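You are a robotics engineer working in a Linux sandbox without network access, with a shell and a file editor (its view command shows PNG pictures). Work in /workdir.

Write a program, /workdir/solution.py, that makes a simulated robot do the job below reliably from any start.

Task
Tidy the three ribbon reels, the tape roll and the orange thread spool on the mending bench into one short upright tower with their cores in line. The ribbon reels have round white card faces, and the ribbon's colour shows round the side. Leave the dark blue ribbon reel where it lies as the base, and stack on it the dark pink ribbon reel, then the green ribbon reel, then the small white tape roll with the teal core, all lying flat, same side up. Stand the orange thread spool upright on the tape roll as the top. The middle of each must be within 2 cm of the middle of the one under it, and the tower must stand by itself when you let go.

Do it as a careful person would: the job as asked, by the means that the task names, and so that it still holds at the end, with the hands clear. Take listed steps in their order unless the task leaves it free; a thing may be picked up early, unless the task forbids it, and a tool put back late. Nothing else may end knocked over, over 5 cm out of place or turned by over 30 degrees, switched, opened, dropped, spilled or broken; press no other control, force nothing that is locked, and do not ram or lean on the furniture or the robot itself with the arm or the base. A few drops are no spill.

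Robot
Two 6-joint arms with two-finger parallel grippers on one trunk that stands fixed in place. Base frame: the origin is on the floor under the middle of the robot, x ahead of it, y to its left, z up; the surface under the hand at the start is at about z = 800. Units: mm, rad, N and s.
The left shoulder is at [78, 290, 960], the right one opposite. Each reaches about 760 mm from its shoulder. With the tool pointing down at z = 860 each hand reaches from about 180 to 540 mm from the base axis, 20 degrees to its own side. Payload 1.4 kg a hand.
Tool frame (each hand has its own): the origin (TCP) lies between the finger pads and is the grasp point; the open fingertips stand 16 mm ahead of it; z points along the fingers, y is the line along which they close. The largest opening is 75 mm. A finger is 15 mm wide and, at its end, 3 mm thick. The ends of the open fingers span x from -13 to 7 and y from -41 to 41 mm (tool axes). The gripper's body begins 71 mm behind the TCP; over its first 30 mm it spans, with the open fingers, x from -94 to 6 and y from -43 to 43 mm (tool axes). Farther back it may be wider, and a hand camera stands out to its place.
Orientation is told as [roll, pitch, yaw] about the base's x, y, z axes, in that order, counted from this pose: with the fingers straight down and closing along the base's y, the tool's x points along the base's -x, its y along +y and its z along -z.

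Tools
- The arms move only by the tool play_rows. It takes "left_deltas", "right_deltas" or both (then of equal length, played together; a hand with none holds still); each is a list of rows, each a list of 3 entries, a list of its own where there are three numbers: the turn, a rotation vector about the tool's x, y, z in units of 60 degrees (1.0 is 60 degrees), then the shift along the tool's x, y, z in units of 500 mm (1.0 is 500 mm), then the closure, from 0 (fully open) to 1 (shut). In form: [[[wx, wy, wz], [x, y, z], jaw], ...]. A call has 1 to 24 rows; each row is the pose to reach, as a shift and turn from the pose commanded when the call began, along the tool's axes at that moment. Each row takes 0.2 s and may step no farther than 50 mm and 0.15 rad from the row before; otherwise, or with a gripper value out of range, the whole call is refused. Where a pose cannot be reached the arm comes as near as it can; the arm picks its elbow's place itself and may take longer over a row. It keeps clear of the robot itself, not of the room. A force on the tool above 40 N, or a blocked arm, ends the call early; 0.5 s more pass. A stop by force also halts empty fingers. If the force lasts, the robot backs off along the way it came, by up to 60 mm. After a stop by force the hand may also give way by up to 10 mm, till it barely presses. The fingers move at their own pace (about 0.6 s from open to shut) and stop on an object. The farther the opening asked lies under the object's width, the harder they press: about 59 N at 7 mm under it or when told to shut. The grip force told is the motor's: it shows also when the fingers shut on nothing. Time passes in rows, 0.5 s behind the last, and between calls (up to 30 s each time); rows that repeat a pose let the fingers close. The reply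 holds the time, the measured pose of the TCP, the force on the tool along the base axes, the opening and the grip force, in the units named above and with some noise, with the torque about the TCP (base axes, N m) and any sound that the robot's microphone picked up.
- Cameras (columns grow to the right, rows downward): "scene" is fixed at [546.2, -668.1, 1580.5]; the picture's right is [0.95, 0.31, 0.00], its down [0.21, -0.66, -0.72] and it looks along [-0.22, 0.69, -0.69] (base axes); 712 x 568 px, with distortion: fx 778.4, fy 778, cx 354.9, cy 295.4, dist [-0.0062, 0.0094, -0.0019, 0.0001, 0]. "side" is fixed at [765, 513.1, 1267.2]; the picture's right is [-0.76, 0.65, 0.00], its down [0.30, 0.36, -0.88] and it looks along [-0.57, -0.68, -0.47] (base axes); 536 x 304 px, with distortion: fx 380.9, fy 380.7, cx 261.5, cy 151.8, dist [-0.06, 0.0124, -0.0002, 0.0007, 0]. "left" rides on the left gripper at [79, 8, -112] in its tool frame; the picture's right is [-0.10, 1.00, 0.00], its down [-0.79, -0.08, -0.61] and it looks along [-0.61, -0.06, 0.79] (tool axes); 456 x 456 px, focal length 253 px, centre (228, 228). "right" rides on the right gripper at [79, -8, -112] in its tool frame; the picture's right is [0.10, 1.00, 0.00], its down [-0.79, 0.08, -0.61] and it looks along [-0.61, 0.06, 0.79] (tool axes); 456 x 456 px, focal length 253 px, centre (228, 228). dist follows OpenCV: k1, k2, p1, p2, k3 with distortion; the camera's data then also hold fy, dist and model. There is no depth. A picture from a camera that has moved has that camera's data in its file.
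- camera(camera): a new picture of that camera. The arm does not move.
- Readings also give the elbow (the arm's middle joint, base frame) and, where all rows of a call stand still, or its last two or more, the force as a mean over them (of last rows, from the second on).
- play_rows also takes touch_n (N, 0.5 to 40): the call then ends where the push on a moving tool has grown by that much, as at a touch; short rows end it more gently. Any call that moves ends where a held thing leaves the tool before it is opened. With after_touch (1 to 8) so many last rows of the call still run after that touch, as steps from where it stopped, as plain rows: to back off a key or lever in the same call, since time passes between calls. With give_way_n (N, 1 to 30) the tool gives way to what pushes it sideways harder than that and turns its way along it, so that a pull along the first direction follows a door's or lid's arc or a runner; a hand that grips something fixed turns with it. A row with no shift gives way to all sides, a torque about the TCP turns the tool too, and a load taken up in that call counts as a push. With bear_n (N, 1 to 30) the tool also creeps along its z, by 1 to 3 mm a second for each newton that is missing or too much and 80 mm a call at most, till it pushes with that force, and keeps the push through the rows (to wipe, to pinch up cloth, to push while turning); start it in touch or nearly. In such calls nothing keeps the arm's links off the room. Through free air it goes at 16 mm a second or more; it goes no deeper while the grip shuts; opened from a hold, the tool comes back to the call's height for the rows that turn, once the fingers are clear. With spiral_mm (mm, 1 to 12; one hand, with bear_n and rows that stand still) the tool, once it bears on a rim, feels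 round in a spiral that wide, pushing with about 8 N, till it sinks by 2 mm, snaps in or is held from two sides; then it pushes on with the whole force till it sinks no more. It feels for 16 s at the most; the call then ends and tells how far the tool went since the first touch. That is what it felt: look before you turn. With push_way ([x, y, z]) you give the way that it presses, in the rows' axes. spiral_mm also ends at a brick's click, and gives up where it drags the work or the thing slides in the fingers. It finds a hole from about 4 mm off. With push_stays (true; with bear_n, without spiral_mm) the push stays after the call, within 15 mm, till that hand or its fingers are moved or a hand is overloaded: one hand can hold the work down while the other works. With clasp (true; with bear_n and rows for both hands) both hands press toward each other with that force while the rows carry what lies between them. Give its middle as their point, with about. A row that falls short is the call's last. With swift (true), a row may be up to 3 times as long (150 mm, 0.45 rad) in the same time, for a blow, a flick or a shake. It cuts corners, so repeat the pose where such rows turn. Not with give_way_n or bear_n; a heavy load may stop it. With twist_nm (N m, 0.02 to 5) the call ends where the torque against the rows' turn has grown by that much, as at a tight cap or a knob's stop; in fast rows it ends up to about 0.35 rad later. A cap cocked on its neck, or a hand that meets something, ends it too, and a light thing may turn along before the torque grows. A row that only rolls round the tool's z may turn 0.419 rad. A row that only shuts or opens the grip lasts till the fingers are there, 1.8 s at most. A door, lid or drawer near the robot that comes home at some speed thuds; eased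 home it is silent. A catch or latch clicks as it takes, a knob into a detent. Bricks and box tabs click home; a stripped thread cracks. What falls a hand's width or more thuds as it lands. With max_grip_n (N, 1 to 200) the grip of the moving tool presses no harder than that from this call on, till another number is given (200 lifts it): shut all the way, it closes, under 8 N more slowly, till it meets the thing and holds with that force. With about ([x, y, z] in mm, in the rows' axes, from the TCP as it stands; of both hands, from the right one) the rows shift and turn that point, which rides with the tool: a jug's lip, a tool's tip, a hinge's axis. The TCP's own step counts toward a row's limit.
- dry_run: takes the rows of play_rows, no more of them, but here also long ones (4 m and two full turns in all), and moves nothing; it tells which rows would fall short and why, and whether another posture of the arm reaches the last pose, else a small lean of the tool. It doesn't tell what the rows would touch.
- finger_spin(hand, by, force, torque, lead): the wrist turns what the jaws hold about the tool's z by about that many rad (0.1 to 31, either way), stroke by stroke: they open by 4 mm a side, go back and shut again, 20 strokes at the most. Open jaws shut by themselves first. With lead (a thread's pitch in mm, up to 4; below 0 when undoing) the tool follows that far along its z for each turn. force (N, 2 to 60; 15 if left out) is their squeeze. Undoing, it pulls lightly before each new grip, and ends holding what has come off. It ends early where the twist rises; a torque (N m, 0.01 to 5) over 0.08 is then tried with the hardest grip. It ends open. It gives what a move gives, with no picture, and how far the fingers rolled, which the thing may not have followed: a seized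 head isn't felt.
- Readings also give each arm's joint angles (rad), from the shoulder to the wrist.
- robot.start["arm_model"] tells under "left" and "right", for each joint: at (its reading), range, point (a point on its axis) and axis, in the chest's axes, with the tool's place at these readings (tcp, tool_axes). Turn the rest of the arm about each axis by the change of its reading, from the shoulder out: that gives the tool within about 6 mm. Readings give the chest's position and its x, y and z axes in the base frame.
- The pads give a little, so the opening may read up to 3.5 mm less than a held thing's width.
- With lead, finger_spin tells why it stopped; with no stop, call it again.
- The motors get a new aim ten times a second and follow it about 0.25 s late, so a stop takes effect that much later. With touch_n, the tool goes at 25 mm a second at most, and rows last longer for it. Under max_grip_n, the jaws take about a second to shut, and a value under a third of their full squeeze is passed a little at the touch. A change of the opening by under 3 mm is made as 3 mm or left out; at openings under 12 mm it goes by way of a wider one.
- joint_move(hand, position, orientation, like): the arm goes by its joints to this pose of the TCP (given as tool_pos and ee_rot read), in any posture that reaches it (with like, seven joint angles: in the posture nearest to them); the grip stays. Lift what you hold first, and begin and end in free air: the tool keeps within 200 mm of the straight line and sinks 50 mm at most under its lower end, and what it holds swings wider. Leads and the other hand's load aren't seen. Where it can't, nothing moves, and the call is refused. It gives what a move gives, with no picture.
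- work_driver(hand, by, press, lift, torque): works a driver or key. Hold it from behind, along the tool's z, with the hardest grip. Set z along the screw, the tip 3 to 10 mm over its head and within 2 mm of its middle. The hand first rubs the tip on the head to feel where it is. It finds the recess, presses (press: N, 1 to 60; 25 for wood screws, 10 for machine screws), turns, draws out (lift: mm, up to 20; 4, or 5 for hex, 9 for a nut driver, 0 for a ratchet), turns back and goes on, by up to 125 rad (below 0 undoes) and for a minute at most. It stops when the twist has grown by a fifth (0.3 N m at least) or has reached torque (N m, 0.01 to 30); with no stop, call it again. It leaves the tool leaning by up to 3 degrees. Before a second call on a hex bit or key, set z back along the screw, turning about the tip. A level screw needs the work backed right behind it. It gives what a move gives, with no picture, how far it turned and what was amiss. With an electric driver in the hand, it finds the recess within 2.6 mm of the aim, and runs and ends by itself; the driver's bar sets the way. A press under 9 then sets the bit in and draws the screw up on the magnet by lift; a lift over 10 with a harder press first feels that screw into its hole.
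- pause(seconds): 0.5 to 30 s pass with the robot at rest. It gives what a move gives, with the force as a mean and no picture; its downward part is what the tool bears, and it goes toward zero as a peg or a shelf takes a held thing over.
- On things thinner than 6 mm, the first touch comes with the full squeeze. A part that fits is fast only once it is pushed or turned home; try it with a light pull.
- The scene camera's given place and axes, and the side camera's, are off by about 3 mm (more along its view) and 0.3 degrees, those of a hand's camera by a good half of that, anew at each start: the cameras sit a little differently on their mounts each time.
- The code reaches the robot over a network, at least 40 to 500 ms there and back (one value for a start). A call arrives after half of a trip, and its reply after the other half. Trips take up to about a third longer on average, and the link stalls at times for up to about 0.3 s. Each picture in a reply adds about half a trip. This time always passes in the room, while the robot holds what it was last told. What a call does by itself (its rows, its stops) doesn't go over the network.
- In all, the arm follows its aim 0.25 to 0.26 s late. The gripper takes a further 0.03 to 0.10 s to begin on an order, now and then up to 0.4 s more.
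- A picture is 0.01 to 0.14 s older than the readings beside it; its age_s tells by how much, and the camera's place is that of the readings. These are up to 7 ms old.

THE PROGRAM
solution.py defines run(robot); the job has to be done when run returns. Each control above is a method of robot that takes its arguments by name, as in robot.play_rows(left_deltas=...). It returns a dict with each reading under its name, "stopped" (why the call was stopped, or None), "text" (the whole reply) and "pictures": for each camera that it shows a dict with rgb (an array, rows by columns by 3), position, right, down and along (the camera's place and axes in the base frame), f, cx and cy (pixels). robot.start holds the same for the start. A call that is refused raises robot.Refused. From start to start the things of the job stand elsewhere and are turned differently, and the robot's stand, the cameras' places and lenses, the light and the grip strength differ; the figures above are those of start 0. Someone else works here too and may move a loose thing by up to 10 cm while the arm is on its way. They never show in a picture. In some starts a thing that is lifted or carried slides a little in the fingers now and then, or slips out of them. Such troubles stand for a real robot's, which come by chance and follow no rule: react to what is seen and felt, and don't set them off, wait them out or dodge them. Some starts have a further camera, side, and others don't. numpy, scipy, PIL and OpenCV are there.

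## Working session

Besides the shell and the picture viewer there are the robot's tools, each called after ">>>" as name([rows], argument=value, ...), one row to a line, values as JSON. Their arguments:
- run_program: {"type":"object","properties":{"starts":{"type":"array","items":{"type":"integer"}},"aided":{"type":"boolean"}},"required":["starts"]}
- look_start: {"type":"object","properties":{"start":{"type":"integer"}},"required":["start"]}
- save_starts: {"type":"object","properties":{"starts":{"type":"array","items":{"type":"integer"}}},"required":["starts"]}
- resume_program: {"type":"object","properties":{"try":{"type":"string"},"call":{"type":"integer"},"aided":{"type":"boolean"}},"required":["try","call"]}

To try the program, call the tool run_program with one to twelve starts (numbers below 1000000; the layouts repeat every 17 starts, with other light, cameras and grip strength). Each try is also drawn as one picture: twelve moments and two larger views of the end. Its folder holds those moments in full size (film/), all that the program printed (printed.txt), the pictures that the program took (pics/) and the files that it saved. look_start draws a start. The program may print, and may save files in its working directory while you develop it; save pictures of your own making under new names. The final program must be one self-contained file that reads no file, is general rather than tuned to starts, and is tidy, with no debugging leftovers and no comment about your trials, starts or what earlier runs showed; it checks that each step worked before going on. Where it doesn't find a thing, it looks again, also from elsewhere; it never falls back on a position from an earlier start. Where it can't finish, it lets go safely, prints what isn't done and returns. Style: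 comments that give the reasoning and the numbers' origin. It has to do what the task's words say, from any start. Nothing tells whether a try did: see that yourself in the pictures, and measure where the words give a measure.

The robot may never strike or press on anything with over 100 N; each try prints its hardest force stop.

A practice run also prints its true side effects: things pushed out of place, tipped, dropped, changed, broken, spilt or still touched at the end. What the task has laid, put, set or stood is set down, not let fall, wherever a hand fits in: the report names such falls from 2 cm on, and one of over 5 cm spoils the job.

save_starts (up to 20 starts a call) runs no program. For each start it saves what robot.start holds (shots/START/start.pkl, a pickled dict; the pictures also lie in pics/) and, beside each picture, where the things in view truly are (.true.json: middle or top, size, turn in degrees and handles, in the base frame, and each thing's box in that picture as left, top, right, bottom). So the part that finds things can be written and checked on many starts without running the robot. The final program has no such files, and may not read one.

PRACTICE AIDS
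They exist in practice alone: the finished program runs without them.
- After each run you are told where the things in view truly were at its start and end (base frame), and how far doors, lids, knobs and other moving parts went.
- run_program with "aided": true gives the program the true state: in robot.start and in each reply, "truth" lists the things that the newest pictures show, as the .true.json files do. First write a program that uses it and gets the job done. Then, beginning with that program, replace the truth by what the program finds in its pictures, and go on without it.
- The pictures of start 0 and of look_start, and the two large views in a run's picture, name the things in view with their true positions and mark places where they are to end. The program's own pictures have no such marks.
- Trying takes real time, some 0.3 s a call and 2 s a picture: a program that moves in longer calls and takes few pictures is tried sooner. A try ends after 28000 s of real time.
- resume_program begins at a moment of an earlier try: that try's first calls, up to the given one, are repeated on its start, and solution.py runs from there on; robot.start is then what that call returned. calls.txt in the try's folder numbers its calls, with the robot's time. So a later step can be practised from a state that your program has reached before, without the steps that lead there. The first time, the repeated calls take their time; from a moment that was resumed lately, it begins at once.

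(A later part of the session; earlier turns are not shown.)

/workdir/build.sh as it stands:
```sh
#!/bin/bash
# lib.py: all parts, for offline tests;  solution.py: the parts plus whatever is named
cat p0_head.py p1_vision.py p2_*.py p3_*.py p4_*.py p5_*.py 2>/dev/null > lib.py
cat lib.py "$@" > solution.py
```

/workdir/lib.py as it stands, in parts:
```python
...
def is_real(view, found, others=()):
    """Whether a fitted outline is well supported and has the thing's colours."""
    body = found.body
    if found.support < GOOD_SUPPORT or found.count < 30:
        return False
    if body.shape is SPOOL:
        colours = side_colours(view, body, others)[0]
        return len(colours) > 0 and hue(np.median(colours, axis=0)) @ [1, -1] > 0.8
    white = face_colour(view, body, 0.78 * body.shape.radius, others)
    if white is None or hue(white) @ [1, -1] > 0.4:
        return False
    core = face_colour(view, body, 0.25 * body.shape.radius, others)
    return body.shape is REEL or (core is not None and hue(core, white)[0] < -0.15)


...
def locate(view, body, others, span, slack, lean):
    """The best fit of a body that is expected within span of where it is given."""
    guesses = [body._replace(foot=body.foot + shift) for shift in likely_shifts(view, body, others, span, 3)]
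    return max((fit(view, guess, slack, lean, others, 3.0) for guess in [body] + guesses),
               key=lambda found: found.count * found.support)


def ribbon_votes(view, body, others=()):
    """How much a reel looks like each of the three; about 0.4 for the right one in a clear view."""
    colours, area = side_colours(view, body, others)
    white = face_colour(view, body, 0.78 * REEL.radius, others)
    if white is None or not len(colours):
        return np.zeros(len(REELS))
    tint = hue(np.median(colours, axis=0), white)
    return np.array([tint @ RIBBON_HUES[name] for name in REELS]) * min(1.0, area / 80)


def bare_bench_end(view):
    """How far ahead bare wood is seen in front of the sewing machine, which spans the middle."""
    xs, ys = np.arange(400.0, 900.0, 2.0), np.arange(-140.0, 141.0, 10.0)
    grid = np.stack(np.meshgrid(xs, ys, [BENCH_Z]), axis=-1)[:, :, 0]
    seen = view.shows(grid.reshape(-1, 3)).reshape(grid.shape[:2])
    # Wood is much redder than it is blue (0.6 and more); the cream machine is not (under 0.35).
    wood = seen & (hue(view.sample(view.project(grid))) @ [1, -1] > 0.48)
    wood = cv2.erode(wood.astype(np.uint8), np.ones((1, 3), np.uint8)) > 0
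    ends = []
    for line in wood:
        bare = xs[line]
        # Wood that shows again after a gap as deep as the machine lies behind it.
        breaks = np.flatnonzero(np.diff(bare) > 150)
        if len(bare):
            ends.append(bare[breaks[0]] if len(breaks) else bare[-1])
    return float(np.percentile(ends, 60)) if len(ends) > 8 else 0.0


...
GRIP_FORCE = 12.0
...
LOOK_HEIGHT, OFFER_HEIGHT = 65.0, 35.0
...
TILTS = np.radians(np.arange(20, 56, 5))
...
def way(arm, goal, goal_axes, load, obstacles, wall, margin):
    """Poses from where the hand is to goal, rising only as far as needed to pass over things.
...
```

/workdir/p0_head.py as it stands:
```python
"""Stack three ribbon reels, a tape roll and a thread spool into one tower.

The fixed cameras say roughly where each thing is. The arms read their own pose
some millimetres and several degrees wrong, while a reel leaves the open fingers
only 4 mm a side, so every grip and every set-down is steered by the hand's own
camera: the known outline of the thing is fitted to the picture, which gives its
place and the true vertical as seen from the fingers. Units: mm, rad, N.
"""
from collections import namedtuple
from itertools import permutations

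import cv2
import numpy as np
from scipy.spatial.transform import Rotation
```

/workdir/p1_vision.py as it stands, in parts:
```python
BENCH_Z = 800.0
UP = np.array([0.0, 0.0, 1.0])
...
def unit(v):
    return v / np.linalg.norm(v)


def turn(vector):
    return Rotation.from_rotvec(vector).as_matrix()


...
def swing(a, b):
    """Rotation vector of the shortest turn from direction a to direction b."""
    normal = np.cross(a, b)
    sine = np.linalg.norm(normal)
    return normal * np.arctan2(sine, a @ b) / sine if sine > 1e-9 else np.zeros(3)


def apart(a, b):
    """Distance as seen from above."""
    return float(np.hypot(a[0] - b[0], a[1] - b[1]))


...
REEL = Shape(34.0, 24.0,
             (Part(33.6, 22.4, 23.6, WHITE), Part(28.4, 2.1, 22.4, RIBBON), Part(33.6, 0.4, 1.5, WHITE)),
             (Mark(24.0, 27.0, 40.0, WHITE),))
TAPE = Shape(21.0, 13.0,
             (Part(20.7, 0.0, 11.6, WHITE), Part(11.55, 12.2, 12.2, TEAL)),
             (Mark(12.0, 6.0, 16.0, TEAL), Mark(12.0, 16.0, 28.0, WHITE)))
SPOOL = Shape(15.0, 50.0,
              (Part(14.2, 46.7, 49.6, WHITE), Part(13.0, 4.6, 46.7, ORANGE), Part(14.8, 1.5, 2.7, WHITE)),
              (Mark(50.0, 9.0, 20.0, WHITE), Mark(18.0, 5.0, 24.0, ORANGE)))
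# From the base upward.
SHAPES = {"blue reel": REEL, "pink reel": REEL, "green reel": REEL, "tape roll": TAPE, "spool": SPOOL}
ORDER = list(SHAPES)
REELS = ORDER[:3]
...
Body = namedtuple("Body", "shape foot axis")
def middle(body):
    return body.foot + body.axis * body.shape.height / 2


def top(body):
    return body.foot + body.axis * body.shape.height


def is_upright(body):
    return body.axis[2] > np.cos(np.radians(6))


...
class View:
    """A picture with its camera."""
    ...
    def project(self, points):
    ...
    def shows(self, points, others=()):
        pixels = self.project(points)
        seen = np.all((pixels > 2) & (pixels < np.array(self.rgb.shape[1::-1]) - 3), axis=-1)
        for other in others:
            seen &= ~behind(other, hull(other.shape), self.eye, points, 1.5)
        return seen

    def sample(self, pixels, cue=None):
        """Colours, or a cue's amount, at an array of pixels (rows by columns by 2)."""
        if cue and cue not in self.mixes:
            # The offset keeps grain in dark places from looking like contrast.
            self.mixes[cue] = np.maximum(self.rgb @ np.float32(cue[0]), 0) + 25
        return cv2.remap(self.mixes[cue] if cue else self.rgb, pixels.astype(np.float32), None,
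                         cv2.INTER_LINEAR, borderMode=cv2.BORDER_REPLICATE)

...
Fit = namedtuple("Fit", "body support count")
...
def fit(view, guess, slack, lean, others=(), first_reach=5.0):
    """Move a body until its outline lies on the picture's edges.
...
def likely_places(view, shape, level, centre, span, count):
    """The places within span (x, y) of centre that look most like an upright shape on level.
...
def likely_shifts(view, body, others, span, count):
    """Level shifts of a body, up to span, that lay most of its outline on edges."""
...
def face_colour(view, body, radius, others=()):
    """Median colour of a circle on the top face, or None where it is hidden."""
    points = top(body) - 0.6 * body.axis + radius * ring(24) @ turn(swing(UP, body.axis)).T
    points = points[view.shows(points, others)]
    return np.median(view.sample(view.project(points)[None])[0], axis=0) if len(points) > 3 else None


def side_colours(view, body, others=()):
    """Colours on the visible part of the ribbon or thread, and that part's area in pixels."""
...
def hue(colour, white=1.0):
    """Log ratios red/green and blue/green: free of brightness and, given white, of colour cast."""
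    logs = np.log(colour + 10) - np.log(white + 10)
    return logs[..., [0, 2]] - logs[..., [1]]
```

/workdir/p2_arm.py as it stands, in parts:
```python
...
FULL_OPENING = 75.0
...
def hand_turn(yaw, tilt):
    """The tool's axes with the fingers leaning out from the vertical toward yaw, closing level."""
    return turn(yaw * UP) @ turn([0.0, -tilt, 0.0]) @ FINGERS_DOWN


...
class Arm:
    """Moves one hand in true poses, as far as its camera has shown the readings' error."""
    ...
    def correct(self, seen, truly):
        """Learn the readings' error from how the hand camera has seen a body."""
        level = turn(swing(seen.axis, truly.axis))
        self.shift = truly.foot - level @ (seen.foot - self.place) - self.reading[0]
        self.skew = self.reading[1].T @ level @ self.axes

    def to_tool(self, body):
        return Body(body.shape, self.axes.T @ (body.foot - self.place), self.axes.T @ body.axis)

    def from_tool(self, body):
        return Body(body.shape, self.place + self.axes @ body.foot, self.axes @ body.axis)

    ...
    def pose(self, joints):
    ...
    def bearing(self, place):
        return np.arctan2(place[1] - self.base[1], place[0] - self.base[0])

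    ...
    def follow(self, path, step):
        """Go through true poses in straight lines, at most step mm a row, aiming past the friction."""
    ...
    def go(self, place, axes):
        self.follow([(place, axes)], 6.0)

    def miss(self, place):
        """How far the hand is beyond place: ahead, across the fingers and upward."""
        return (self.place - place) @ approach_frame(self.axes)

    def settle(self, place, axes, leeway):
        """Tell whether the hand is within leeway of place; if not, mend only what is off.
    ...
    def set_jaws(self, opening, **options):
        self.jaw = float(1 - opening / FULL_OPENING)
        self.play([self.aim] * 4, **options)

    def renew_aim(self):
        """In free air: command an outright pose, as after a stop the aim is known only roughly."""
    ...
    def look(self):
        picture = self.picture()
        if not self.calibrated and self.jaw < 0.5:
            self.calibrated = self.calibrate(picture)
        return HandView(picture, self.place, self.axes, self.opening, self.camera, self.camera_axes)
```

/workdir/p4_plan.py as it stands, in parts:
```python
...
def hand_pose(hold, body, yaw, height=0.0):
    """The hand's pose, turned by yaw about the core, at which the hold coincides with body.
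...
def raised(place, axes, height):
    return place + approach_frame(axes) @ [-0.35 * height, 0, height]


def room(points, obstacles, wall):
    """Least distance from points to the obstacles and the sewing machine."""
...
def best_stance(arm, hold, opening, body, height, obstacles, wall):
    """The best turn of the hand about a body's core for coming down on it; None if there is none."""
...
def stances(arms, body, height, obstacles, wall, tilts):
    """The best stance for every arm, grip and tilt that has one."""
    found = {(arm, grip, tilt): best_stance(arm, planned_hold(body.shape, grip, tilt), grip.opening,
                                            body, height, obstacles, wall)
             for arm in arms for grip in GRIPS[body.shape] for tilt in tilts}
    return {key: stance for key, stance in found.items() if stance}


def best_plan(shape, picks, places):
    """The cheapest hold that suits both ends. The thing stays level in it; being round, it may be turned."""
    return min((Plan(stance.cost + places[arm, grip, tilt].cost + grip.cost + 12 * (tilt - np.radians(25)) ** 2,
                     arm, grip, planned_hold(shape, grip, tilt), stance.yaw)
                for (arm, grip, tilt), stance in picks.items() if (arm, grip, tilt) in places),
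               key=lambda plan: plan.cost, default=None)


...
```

View /workdir/viz/a.png

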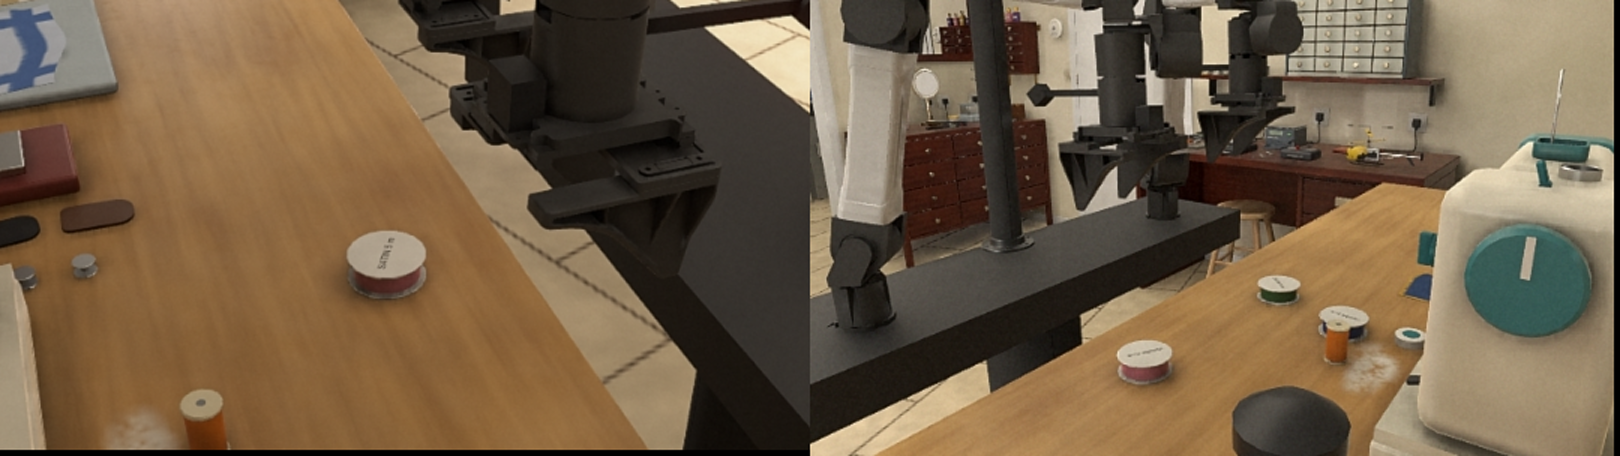

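```bash
cd /workdir && cat > p3_world.py <<'E'
# ---------------------------------------------------------------- what lies where

# The part of the bench that is searched: all that the two arms can reach.
BENCH_MIDDLE, BENCH_SPAN = np.array([510.0, 0.0, BENCH_Z]), (300.0, 440.0)
# A true outline has three quarters of its points or more on edges, a chance one under 0.6.
GOOD_SUPPORT = 0.65
# Directions of the ribbons' hues against their own white faces.
RIBBON_HUES = {"blue reel": unit(np.array([-0.2, 1.0])), "pink reel": np.array([1.0, 0.0]),
               "green reel": unit(np.array([-0.6, -1.0]))}
# The task allows 20 mm between the middles; the rest is kept for the error of measuring.
IN_LINE = 13.0


def is_real(view, found, others=()):
    """Whether a fitted outline is well supported and has the thing's colours."""
    body = found.body
    if found.support < GOOD_SUPPORT or found.count < (20 if body.shape is TAPE else 28):
        return False
    if body.shape is SPOOL:
        colours = side_colours(view, body, others)[0]
        return len(colours) > 0 and hue(np.median(colours, axis=0)) @ [1, -1] > 0.8
    white = face_colour(view, body, 0.78 * body.shape.radius, others)
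    if white is None or hue(white) @ [1, -1] > 0.4:
        return False
    core = face_colour(view, body, 0.25 * body.shape.radius, others)
    return body.shape is REEL or (core is not None and hue(core, white)[0] < -0.15)


def ribbon_votes(view, body, others=()):
    """How much a reel looks like each of the three; about 0.4 for the right one in a clear view."""
    colours, area = side_colours(view, body, others)
    if body.shape is not REEL or not len(colours):
        return np.zeros(len(REELS))
    white = face_colour(view, body, 0.78 * REEL.radius, others)
    # A covered face leaves the lamp's usual warm white to compare with.
    tint = hue(np.median(colours, axis=0), np.array([186.0, 180.0, 170.0]) if white is None else white)
    return np.array([tint @ RIBBON_HUES[name] for name in REELS]) * min(1.0, area / 80)


def ribbon_name(view, body, others):
    """The reel whose ribbon a body shows, or None where that is not clear."""
    votes = ribbon_votes(view, body, others)
    return REELS[int(np.argmax(votes))] if votes.max() > 0.2 else None


def locate(view, body, others, span, slack, lean, ribbon=None):
    """The best fit of a body that is expected within span of where it is given.

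    Reels on one another look alike but for their colour; with ribbon, only that one counts.
    """
    guesses = [body._replace(foot=body.foot + shift) for shift in likely_shifts(view, body, others, span, 3)]
    fits = [fit(view, guess, slack, lean, others, 3.0) for guess in [body] + guesses]
    fits = [found for found in fits if apart(found.body.foot, body.foot) < 1.5 * span
            and (ribbon not in REELS or ribbon_name(view, found.body, others) == ribbon)]
    return max(fits, key=lambda found: found.count * found.support, default=Fit(body, 0.0, 0))


def camera_doubt(view):
    """Slack and lean for a thing on a known level: a hand camera is unsure of height and vertical."""
    return ((15, 15, 8), 0.06) if view.by_hand else ((10, 10, 0.3), 0.003)


def sightings(view, shape, level, centre, span, others):
    """Upright things of a shape on a level, within span (x, y) of centre."""
    bodies = []
    for foot in likely_places(view, shape, level, centre, span, 6):
        found = fit(view, Body(shape, foot, UP), *camera_doubt(view), others)
        if is_real(view, found, others) and all(apart(found.body.foot, b.foot) > shape.radius for b in bodies):
            bodies.append(found.body)
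    return bodies


def standing_on(level, body):
    return Body(body.shape, np.r_[body.foot[:2], level], UP)


def rests_on(upper, lower):
    return (upper.foot[2] > lower.foot[2] + 5
            and apart(middle(upper), middle(lower)) < upper.shape.radius + lower.shape.radius - 4)


def clash(a, b):
    """Whether two bodies would have to be partly in the same place."""
    return (apart(middle(a), middle(b)) < 0.7 * (a.shape.radius + b.shape.radius)
            and abs(middle(a)[2] - middle(b)[2]) < 0.4 * (a.shape.height + b.shape.height))


def is_wood(view, points):
    """Wood is much redder than it is blue (0.6 and more); the cream sewing machine is not (under 0.35)."""
    seen = view.shows(points.reshape(-1, 3)).reshape(points.shape[:2])
    return seen & (hue(view.sample(view.project(points))) @ [1, -1] > 0.48)


def bare_bench_end(view):
    """How far ahead bare wood is seen in front of the sewing machine, which spans the middle."""
    xs, ys = np.arange(400.0, 900.0, 2.0), np.arange(-140.0, 141.0, 10.0)
    wood = is_wood(view, np.stack(np.meshgrid(xs, ys, [BENCH_Z]), axis=-1)[:, :, 0])
    wood = cv2.erode(wood.astype(np.uint8), np.ones((1, 3), np.uint8)) > 0
    ends = []
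    for line in wood:
        bare = xs[line]
        # Wood that shows again after a gap as deep as the machine lies behind it.
        breaks = np.flatnonzero(np.diff(bare) > 150)
        if len(bare):
            ends.append(bare[breaks[0]] if len(breaks) else bare[-1])
    return float(np.percentile(ends, 60)) if len(ends) > 8 else 0.0


class Bench:
    """Where the things are that no hand holds, in the frame of the first fixed camera."""

    def __init__(self, views):
        self.at = {}
        ends = [bare_bench_end(view) for view in views]
        # Nothing tall stands nearer than this x: the sewing machine's front. The first view
        # shares its error with the things' places; another counts where it sees farther.
        self.wall = max([ends[0] - 3] + [end - 15 for end in ends[1:]])

    def others(self, *names):
        return [body for name, body in self.at.items() if name not in names]

    def pile(self, name):
        """A thing and all that it rests on, from the top down."""
        under = [other for other, body in self.at.items() if rests_on(self.at[name], body)]
        return [name] + sorted(under, key=lambda other: -self.at[other].foot[2])

    def uppermost(self, name):
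        """The highest thing that rests on a thing, or the thing itself."""
        return max((other for other in self.at if name in self.pile(other)),
                   key=lambda other: self.at[other].foot[2])

    def tower(self):
        """The part of the tower that stands as it should, from the base up."""
        names, level = [], BENCH_Z
        for name in ORDER:
            body = self.at.get(name)
            if body is None or not is_upright(body) or abs(body.foot[2] - level) > 4:
                break
            if names and apart(body.foot, self.at[names[-1]].foot) > IN_LINE:
                break
            names.append(name)
            level += body.shape.height
        return names

    def free_spots(self, shape):
        """Places for a thing on the open bench, which begins 400 mm before the sewing machine."""
        spots = [Body(shape, np.array([x, y, BENCH_Z]), UP)
                 for x in np.arange(self.wall - 300, min(self.wall - 70, 600), 45) for y in np.arange(-150, 200, 50)]
        return [spot for spot in spots if room(spot.foot[None], self.others(), np.inf) > shape.radius + 35]

    # ---- keeping up with the pictures

    def stays(self, view, name):
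        """Whether a picture shows a thing where it is believed to be."""
        body, others = self.at[name], self.others(name)
        slack, lean = camera_doubt(view)
        # Two cameras disagree by up to 12 mm, and an arm's readings add as much.
        found = locate(view, body, others, 16 if view.by_hand else 10, slack,
                       lean if is_upright(body) else 0.08, name if view.by_hand else None)
        return is_real(view, found, others)

    def survey(self, views, names):
        """Check the named things against the views and search for those that are gone; return the unseen."""
        lost, looked = list(names), []
        for view in views:
            looked.append(view)
            for name in [name for name in lost if name in self.at]:
                if name in lost and self.uppermost(name) == name and self.stays(view, name):
                    lost = [other for other in lost if other not in self.pile(name)]
            if not lost:
                break
        for search in (self.search_piles, self.search_tops, self.search_bench):
            if lost:
                found = search(looked, lost)
                self.at.update(found)
                lost = [name for name in lost if name not in found]
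        self.wall = max([self.wall] + [body.foot[0] + body.shape.radius + 5 for body in self.others()])
        return lost

    def search_piles(self, views, lost):
        """A pile that has been moved as a whole."""
        for name in lost:
            if name not in self.at or self.uppermost(name) != name or len(self.pile(name)) < 2:
                continue
            pile = self.pile(name)
            upper, others = self.at[name], self.others(*pile)
            for view in views:
                for body in sightings(view, upper.shape, upper.foot[2], upper.foot, (130, 130), others):
                    moved = [self.at[member]._replace(foot=self.at[member].foot + (body.foot - upper.foot) * [1, 1, 0])
                             for member in pile]
                    found = locate(view, moved[-1], others + moved[:-1], 6, *camera_doubt(view), pile[-1])
                    if found.support >= GOOD_SUPPORT and found.count >= 15:
                        return dict(zip(pile, moved))
        return {}

    def search_tops(self, views, lost):
        """A thing that has come to lie flat on another."""
        for name, under in permutations(ORDER, 2):
            if name not in lost or under not in self.at or not is_upright(self.at[under]):
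                continue
            lower, others = self.at[under], self.others(name)
            if self.uppermost(under) not in (under, name):
                continue
            for view in views:
                for body in sightings(view, SHAPES[name], top(lower)[2], lower.foot, [lower.shape.radius] * 2, others):
                    body = standing_on(top(lower)[2], body)
                    found = locate(view, lower, self.others(name, under) + [body], 10, *camera_doubt(view), under)
                    if (found.support >= GOOD_SUPPORT and found.count >= 15
                            and (name not in REELS or ribbon_name(view, body, others) == name)):
                        return {member: self.at[member] for member in self.pile(under)} | {name: body}
        return {}

    def search_bench(self, views, lost):
        """Things that stand on the bench itself; the small ones first, as they may hide a ribbon."""
        found = {}
        for shape in (SPOOL, TAPE, REEL):
            names = [name for name in lost if SHAPES[name] is shape]
            known = self.others(*lost) + list(found.values())
            entries = []
            for view in views if names else ():
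                bodies = [body for body in sightings(view, shape, BENCH_Z, BENCH_MIDDLE, BENCH_SPAN, known)
                          if not any(clash(body, other) for other in known)]
                for body in bodies:
                    votes = ribbon_votes(view, body, known + [other for other in bodies if other is not body])
                    same = [entry for entry in entries if apart(entry[0].foot, body.foot) < shape.radius + 15]
                    if same:
                        same[0][1] += votes
                    else:
                        entries.append([standing_on(BENCH_Z, body), votes])

            def suits(name, entry):
                return -0.3 if entry is None else entry[1][REELS.index(name)] if name in REELS else 0.0

            best = max(permutations(entries + [None] * len(names), len(names)),
                       key=lambda choice: sum(map(suits, names, choice)))
            found.update({name: entry[0] for name, entry in zip(names, best) if entry})
        return found


E
cat > p5_task.py <<'E'
# ---------------------------------------------------------------- the job

class Setback(Exception):
    """A step did not work out; the job looks at the bench again and goes on from what it sees."""


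def note(*words):
    print(*[np.round(w, 1) if isinstance(w, (np.ndarray, float)) else w for w in words])


class Load:
    """A thing in the fingers."""

    def __init__(self, arm, name, grip, hold, source, spot):
        self.arm, self.name, self.grip, self.hold, self.source = arm, name, grip, hold, source
        # Where on the bench it is to be set down; None where it goes onto the tower.
        self.spot = spot
        self.setbacks = 0

    @property
    def body(self):
        return self.arm.from_tool(self.hold)


class Job:
    # Four transfers take eight steps; the rest is for relays and for mending what goes wrong.
    MOST_STEPS = 50

    def __init__(self, robot):
        self.robot = robot
        self.arms = [Arm(robot, hand) for hand in ("left", "right")]
        self.cameras = [name for name in ("scene", "side") if name in robot.start["pictures"]]
        self.bench = Bench([View(robot.start["pictures"][name]) for name in self.cameras])
        self.load = None

    # ---- getting about

    def travel(self, arm, goal, axes):
        hold = self.load.hold if self.load and self.load.arm is arm else None
        arm.follow(way(arm, goal, axes, hold, self.bench.others(), self.bench.wall), 18.0 if hold else 30.0)

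    def rise(self, arm, height):
        arm.go(raised(arm.place, arm.axes, height), arm.axes)

    def park(self, *arms):
        """Beside the work and above everything, out of the other arm's and the cameras' way."""
        for arm in arms:
            if not arm.parked:
                place = np.array([290.0, 440.0 * arm.side, BENCH_Z + 170])
                self.travel(arm, place, hand_turn(arm.bearing(place), np.radians(10)))
                arm.renew_aim()
                arm.parked = True

    def clear_for(self, arm):
        self.park(*(other for other in self.arms if other is not arm))

    # ---- looking

    def fixed_views(self):
        for name in self.cameras:
            yield View(self.robot.camera(camera=name)["pictures"][name])

    def survey(self, names):
        """Make sure of where things are, looking from ever more places; return those not seen."""
        lost = self.bench.survey(self.fixed_views(), names)
        if lost and not all(arm.parked for arm in self.arms):
            note("  hidden", lost)
            self.park(*self.arms)
            lost = self.bench.survey(self.fixed_views(), lost)
        for x, y in LOOKOUTS:
            if lost:
                note("  lookout", x, y, lost)
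                arm = self.arms[y < 0]
                self.clear_for(arm)
                self.travel(arm, np.array([x, y, BENCH_Z + 150]), hand_turn(0.0, np.radians(10)))
                lost = self.bench.survey([arm.look()], lost)
        note("survey", {n[:5]: np.round(b.foot).astype(int).tolist() for n, b in self.bench.at.items()}, lost)
        return lost

    def glance(self, view, *but):
        """Look whether anything has been moved meanwhile. What the arm hides is taken to have stayed."""
        before = dict(self.bench.at)
        tower = self.bench.tower()
        names = [name for name in before if name not in but and (name not in tower or len(tower) == 1)]
        self.bench.survey(chain([view], self.fixed_views()), names)
        return [name for name in names if apart(before[name].foot, self.bench.at[name].foot) > 20]

    def neighbours(self, name):
        return self.bench.others(name) + ([self.load.body] if self.load else [])

    def see(self, arm, view, name, first=False):
        """Fit a resting thing in a hand picture and correct the arm's pose by it."""
        body, others = self.bench.at[name], self.neighbours(name)
        stacked = len(self.bench.pile(name)) > 1
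        doubt = (24, (15, 15, 5 if stacked else 15), 0.06) if first else (8, 4.0, 0.02)
        found = locate(view, body, others, *doubt, name if stacked else None)
        note("  see", name, "off", found.body.foot - body.foot, "lean", np.degrees(swing(found.body.axis, body.axis)), "sup", round(found.support * 100), found.count)
        if found.support < GOOD_SUPPORT or found.count < 20 or (stacked and abs(found.body.foot[2] - body.foot[2]) > 13):
            raise Setback(f"the {name} is not where it was")
        truly = ribbon_name(view, found.body, others)
        if truly not in (None, name) and truly in self.bench.at:
            # The close view knows better than the fixed cameras did.
            self.bench.at[name], self.bench.at[truly] = self.bench.at[truly], body
            raise Setback(f"what was taken for the {name} is the {truly}")
        arm.correct(found.body, body)

    def see_load(self):
        """Take a picture and fit the held thing in it, since it may have slid in the fingers."""
        load, arm = self.load, self.load.arm
        if arm.opening < 1.5 * load.hold.shape.radius:
            raise Setback(f"the {load.name} is not in the fingers")
        view, guess, others = arm.look(), load.body, self.bench.others()
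        found = fit(view, guess, 2.0, 0.03, others, 2.0)
        if found.support < 0.75:
            for slide, pivot in product((0, 8, 16), (0, -0.3, 0.3)):
                axis = turn(pivot * arm.axes[:, 1]) @ guess.axis
                foot = middle(guess) - slide * UP - axis * guess.shape.height / 2
                other = fit(view, Body(guess.shape, foot, axis), 8.0, 0.3, others, 8.0)
                if other.support > found.support + 0.1:
                    found = other
        note("  held off", found.body.foot - guess.foot, "lean", np.degrees(swing(found.body.axis, UP)), "sup", round(found.support * 100), found.count, "w", arm.opening)
        if found.support >= GOOD_SUPPORT - 0.1:
            load.hold = arm.to_tool(found.body)
        return view

    def measure(self, view, name, span):
        """Note where a stacked thing stands, from a hand picture whose pose is known; tell whether it showed."""
        body = self.bench.at[name]
        found = locate(view, body, self.neighbours(name), span, (8, 8, 1.5), 0.01, name)
        note("  measure", name, found.body.foot - body.foot, "sup", round(found.support * 100), found.count)
        if found.support < GOOD_SUPPORT or found.count < 20:
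            return False
        self.bench.at[name] = standing_on(body.foot[2], found.body)
        return True

    # ---- picking up

    def plan(self, name, onto_tower):
        """How to take a thing, and the spot on the bench where it must be set down first, if any."""
        bench, body = self.bench, self.bench.at[name]
        tilts = TILTS if body.axis[2] > 0.7 else RIGHTING_TILTS
        pile, tower = bench.pile(name), bench.tower()
        picks = stances(self.arms, body, LOOK_HEIGHT, bench.others(*(pile if is_upright(body) else [name])), bench.wall, tilts)
        options, places = [], None
        if onto_tower:
            target = Body(body.shape, top(bench.at[tower[-1]]), UP)
            places = stances(self.arms, target, OFFER_HEIGHT, bench.others(name, *tower), bench.wall, np.union1d(tilts, TILTS))
            direct = best_plan(body.shape, picks, places)
            if direct and direct.cost < RELAY_COST:
                return direct, None
            options = [(direct.cost, direct, None)] if direct else []
        for spot in bench.free_spots(body.shape):
            stops = stances(self.arms, spot, LOOK_HEIGHT, bench.others(name), bench.wall, TILTS)
            first = best_plan(body.shape, picks, stops)
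            second = best_plan(body.shape, stops, places) if onto_tower else first
            if first and second:
                options.append((RELAY_COST + first.cost + second.cost + apart(spot.foot, body.foot) / 200, first, spot))
        if not options:
            raise Setback(f"no hand can get at the {name}" if not picks else f"the {name} cannot be brought to its place")
        return min(options, key=lambda option: option[0])[1:]

    def fetch(self):
        """Pick up the next thing of the tower, or whatever lies in the way."""
        tower = self.bench.tower()
        wanted = ORDER[len(tower)]
        name = self.bench.uppermost(tower[-1]) if tower else wanted
        if name in tower:
            name = self.bench.uppermost(wanted)
        plan, spot = self.plan(name, onto_tower=bool(tower) and name == wanted)
        arm, grip, body = plan.arm, plan.grip, self.bench.at[name]
        note("PLAN", name, arm.hand, "cost", float(plan.cost), "tilt", np.degrees(np.arccos(-plan.hold.axis[2])), "grip", grip.ahead, "spot", spot and spot.foot)
        self.clear_for(arm)
        arm.shift[:2] /= 2
        arm.jaw = 1 - grip.opening / FULL_OPENING
        self.travel(arm, *hand_pose(plan.hold, body, plan.yaw, LOOK_HEIGHT))
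        view = arm.look()
        self.see(arm, view, name, first=True)
        for moved in self.glance(view, name):
            raise Setback(f"the {moved} has been moved")

        # Line up with the fingertips just over the thing, where a sideways step still harms nothing.
        over = hand_pose(plan.hold, body, plan.yaw, body.shape.height - grip.tips + 12)
        self.steer(arm, name, over, (4.0, 1.3, 6.0))
        self.steer(arm, name, hand_pose(plan.hold, body, plan.yaw), (grip.leeway, 3.0, grip.leeway))

        self.load = Load(arm, name, grip, arm.to_tool(body), self.bench.at.pop(name), spot)
        arm.set_jaws(0.0, max_grip_n=GRIP_FORCE)
        self.rise(arm, 25.0)
        self.glance(self.see_load())

    def steer(self, arm, name, pose, leeway):
        """Bring the hand to a pose beside a thing, by what its camera shows."""
        arm.go(*pose)
        for tries_left in range(5, -1, -1):
            self.see(arm, arm.look(), name)
            note("   miss", arm.miss(pose[0]))
            # Friction may make the hand hunt round its goal; the leeway has a margin of half again.
            if arm.settle(*pose, np.multiply(leeway, 1.0 if tries_left > 1 else 1.5)):
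                return
        raise Setback(f"the fingers did not get beside the {name}")

    # ---- setting down

    def stance_at(self, target, leave_out=()):
        load = self.load
        return best_stance(load.arm, load.hold, load.grip.opening, target, OFFER_HEIGHT,
                           self.bench.others(*leave_out), self.bench.wall)

    def deliver(self):
        """Stand the held thing on the tower if that is its turn and can be done, else on the bench."""
        load, tower = self.load, self.bench.tower()
        if (load.spot is None and load.setbacks < 3 and tower and ORDER[len(tower)] == load.name
                and self.bench.uppermost(tower[-1]) == tower[-1]):
            stance = self.stance_at(self.tower_top(), tower)
            if stance:
                return self.stack(tower, stance.yaw)
        near = (load.spot or load.source).foot
        for spot in sorted(self.bench.free_spots(load.hold.shape), key=lambda spot: apart(spot.foot, near)):
            stance = self.stance_at(spot)
            if stance:
                return self.set_aside(spot, stance.yaw)
        raise Setback(f"there is no place for the {load.name}")

    def tower_top(self):
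        return Body(self.load.hold.shape, top(self.bench.at[self.bench.tower()[-1]]), UP)

    def stack(self, tower, yaw):
        load, arm, name = self.load, self.load.arm, self.load.name
        # The highest reel shows the most edges, and its ribbon tells it from the others.
        mark = [member for member in tower if member in REELS][-1]
        arm.shift[:2] /= 2
        self.travel(arm, *hand_pose(load.hold, self.tower_top(), yaw, OFFER_HEIGHT))
        self.see(arm, self.see_load(), mark, first=True)
        arm.go(*hand_pose(load.hold, self.tower_top(), yaw, 18.0))
        view = self.see_load()
        self.see(arm, view, mark)
        if tower[-1] != mark and not self.measure(view, tower[-1], 12):
            raise Setback(f"the {tower[-1]} is not where it was")
        self.set_down(self.tower_top(), yaw, 0.5)
        if not self.measure(arm.look(), name, 14):
            raise Setback(f"the {name} is not where it was put")

    def set_aside(self, spot, yaw):
        self.travel(self.load.arm, *hand_pose(self.load.hold, spot, yaw, 20.0))
        self.see_load()
        # Nothing shows the bench's height here, so the soft arm aims a little below it.
        self.set_down(spot, yaw, 3.0)

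    def set_down(self, target, yaw, press):
        load, arm = self.load, self.load.arm
        target = target._replace(foot=target.foot - press * UP)
        arm.go(*hand_pose(load.hold, target, yaw))
        for _ in range(4):
            self.see_load()
            place, axes = hand_pose(load.hold, target, yaw)
            note("   miss", arm.miss(place))
            if arm.settle(place, axes, (3.5, 3.0, 1.5 + press)):
                break
        self.bench.at[load.name] = standing_on(target.foot[2] + press, load.body)
        arm.set_jaws(load.grip.opening)
        self.load = None
        self.rise(arm, target.shape.height + 15)

    # ---- the whole

    def regroup(self):
        """After a setback: get clear of the things, and drop the belief in a load that is gone."""
        load = self.load
        if load and load.arm.opening >= 1.5 * load.hold.shape.radius:
            load.setbacks += 1
            self.rise(load.arm, 15.0)
            names = [name for name in ORDER if name != load.name]
            if self.bench.survey(chain([load.arm.look()], self.fixed_views()), names):
                load.setbacks += 1
            return
        self.load = None
        for arm in self.arms:
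            if not arm.parked:
                self.rise(arm, 45.0)
        self.park(*self.arms)

    def build(self):
        """Work until the tower is seen standing with both hands away; return what is not done."""
        for arm in self.arms:
            arm.renew_aim()
        unsure = list(ORDER)
        for _ in range(self.MOST_STEPS):
            try:
                if self.load:
                    self.deliver()
                    continue
                if self.bench.tower() == ORDER:
                    self.park(*self.arms)
                    unsure = list(ORDER)
                tower = self.bench.tower()
                lost = self.survey(unsure or [name for name in ORDER if name not in tower])
                unsure = []
                for name in lost:
                    self.bench.at.pop(name, None)
                if self.bench.tower() == ORDER:
                    self.park(*self.arms)
                    return []
                if ORDER[len(self.bench.tower())] in lost:
                    break
                self.fetch()
            except (Setback, Halted, self.robot.Refused) as trouble:
                print("Setback:", trouble)
                unsure = list(ORDER)
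                self.regroup()
        return ORDER[len(self.bench.tower()):]


LOOKOUTS = ((380.0, 120.0), (380.0, -120.0), (260.0, 130.0), (260.0, -130.0), (480.0, 200.0), (480.0, -200.0))


def run(robot):
    undone = Job(robot).build()
    print("Not done: " + ", ".join(undone) + " not in the tower." if undone else "The tower stands.")
E
sed -i 's/from itertools import permutations/from itertools import chain, permutations, product/' p0_head.py
cat > t6.py <<'E'
from dev import *
import sys,time
class R:
    def __init__(s,st): s.start=st
for s in map(int,sys.argv[1:]):
    st=pickle.load(open(f'shots/{s}/start.pkl','rb'))
    B=bodies(json.load(open(f'shots/{s}/pics/000_scene.true.json'))['things'])
    j=L.Job(R(st)); b=j.bench; t0=time.time()
    views=[L.View(st['pictures'][c]) for c in j.cameras]; m=b.survey(views,L.ORDER)
    err=[round(L.apart(b.at[n].foot,B[i][0].foot)) for n,i in zip(L.ORDER,(1,0,2,3,4))]
    stay=[''.join('1' if b.stays(v,n) else '0' for n in L.ORDER) for v in views]
    o=[]; t1=time.time()
    for n in L.ORDER[1:]:
        while True:
            try: p,spot=j.plan(n,True)
            except L.Setback as e: o.append(str(e)); spot=None; break
            o.append('%s c%d t%d g%d%s'%(p.arm.hand[0],p.cost,round(np.degrees(np.arccos(-p.hold.axis[2]))),p.grip.ahead,' ->%s'%spot.foot[:2] if spot else ''))
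            if not spot: break
            b.at[n]=spot
        b.at[n]=L.Body(L.SHAPES[n],L.top(b.at[b.tower()[-1]]),L.UP)
    print(s,m,err,stay,round(b.wall),o,'%.1f %.1f'%(t1-t0,time.time()-t1))
E
./build.sh devwrap.py && nproc && (for s in $(seq 0 16); do echo $s; done | OMP_NUM_THREADS=1 xargs -P 4 -n 1 python t6.py | sort -n)
```

```text
2
0 [] [2, 1, 3, 4, 1] ['11111', '11111'] 645 ['l c0 t35 g2', 'l c0 t35 g2', 'l c0 t30 g11', 'l c0 t35 g0'] 4.1 3.6
1 [] [5, 5, 7, 7, 5] ['11111', '11100'] 797 ['l c0 t25 g2', 'l c0 t30 g2', 'l c0 t30 g11', 'r c2 t50 g0'] 1.7 2.0
2 [] [3, 4, 6, 6, 4] ['11111', '10110'] 743 ['r c0 t35 g2', 'r c0 t40 g2', 'l c10 t50 g11', 'r c1 t40 g0'] 4.2 3.7
3 [] [6, 7, 8, 7, 6] ['11111', '11111'] 693 ['r c0 t30 g2', 'r c0 t30 g2', 'l c1 t45 g11', 'r c0 t35 g0'] 4.2 2.9
4 [] [7, 6, 9, 10, 6] ['11111', '11111'] 631 ['l c0 t25 g2', 'l c0 t25 g2', 'l c0 t25 g11', 'r c0 t30 g0'] 3.8 4.0
5 [] [6, 5, 6, 6, 5] ['11111', '11111'] 683 ['l c0 t25 g2', 'l c0 t25 g2', 'l c0 t25 g11', 'r c0 t25 g0'] 4.2 3.6
6 [] [4, 4, 5, 5, 4] ['11111', '11111'] 641 ['l c0 t25 g2', 'l c0 t25 g2', 'l c1 t40 g11', 'r c0 t25 g0'] 2.9 4.2
7 [] [6, 6, 3, 4, 6] ['11111', '11110'] 703 ['r c0 t30 g2', 'r c0 t35 g2', 'l c0 t40 g11', 'r c0 t35 g0'] 4.0 3.7
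8 [] [3, 3, 4, 4, 3] ['11111', '11111'] 643 ['r c0 t25 g2', 'l c0 t25 g2', 'l c1 t45 g11', 'r c9 t50 g8'] 4.6 3.3
9 [] [2, 5, 2, 2, 3] ['11111', '11111'] 645 ['l c0 t25 g2', 'l c0 t25 g2', 'l c16 t35 g11', 'l c1 t25 g0'] 3.5 11.3
10 [] [8, 7, 9, 8, 7] ['11111', '10111'] 690 ['r c0 t25 g2', 'l c0 t25 g2', 'r c0 t25 g11', 'r c0 t25 g0'] 3.0 3.8
11 [] [8, 10, 6, 7, 8] ['11111', '00000'] 689 ['r c0 t30 g2', 'l c0 t35 g2', 'l c0 t40 g11', 'l c15 t50 g8'] 3.7 18.0
12 [] [3, 4, 4, 3, 4] ['11111', '11110'] 735 ['l c1 t45 g2', 'l c1 t45 g2', 'l c1 t45 g11', 'r c10 t55 g0'] 4.0 3.3
13 [] [3, 4, 5, 4, 3] ['11111', '11111'] 699 ['l c5 t45 g2', 'l c6 t50 g2', 'l c6 t45 g11', 'r c10 t55 g0'] 3.4 2.8
14 [] [3, 2, 3, 4, 2] ['11111', '11101'] 691 ['l c0 t30 g2', 'l c0 t30 g2', 'l c0 t30 g11', 'r c2 t45 g0'] 4.2 3.5
15 [] [5, 4, 6, 7, 3] ['11111', '11111'] 743 ['r c0 t30 g2', 'r c0 t30 g2', 'l c0 t40 g11', 'r c0 t35 g0'] 3.4 3.4
16 [] [4, 5, 4, 2, 4] ['11111', '11110'] 743 ['r c0 t30 g2', 'l c0 t25 g2', 'l c0 t35 g11', 'r c3 t50 g0'] 3.6 2.7
```

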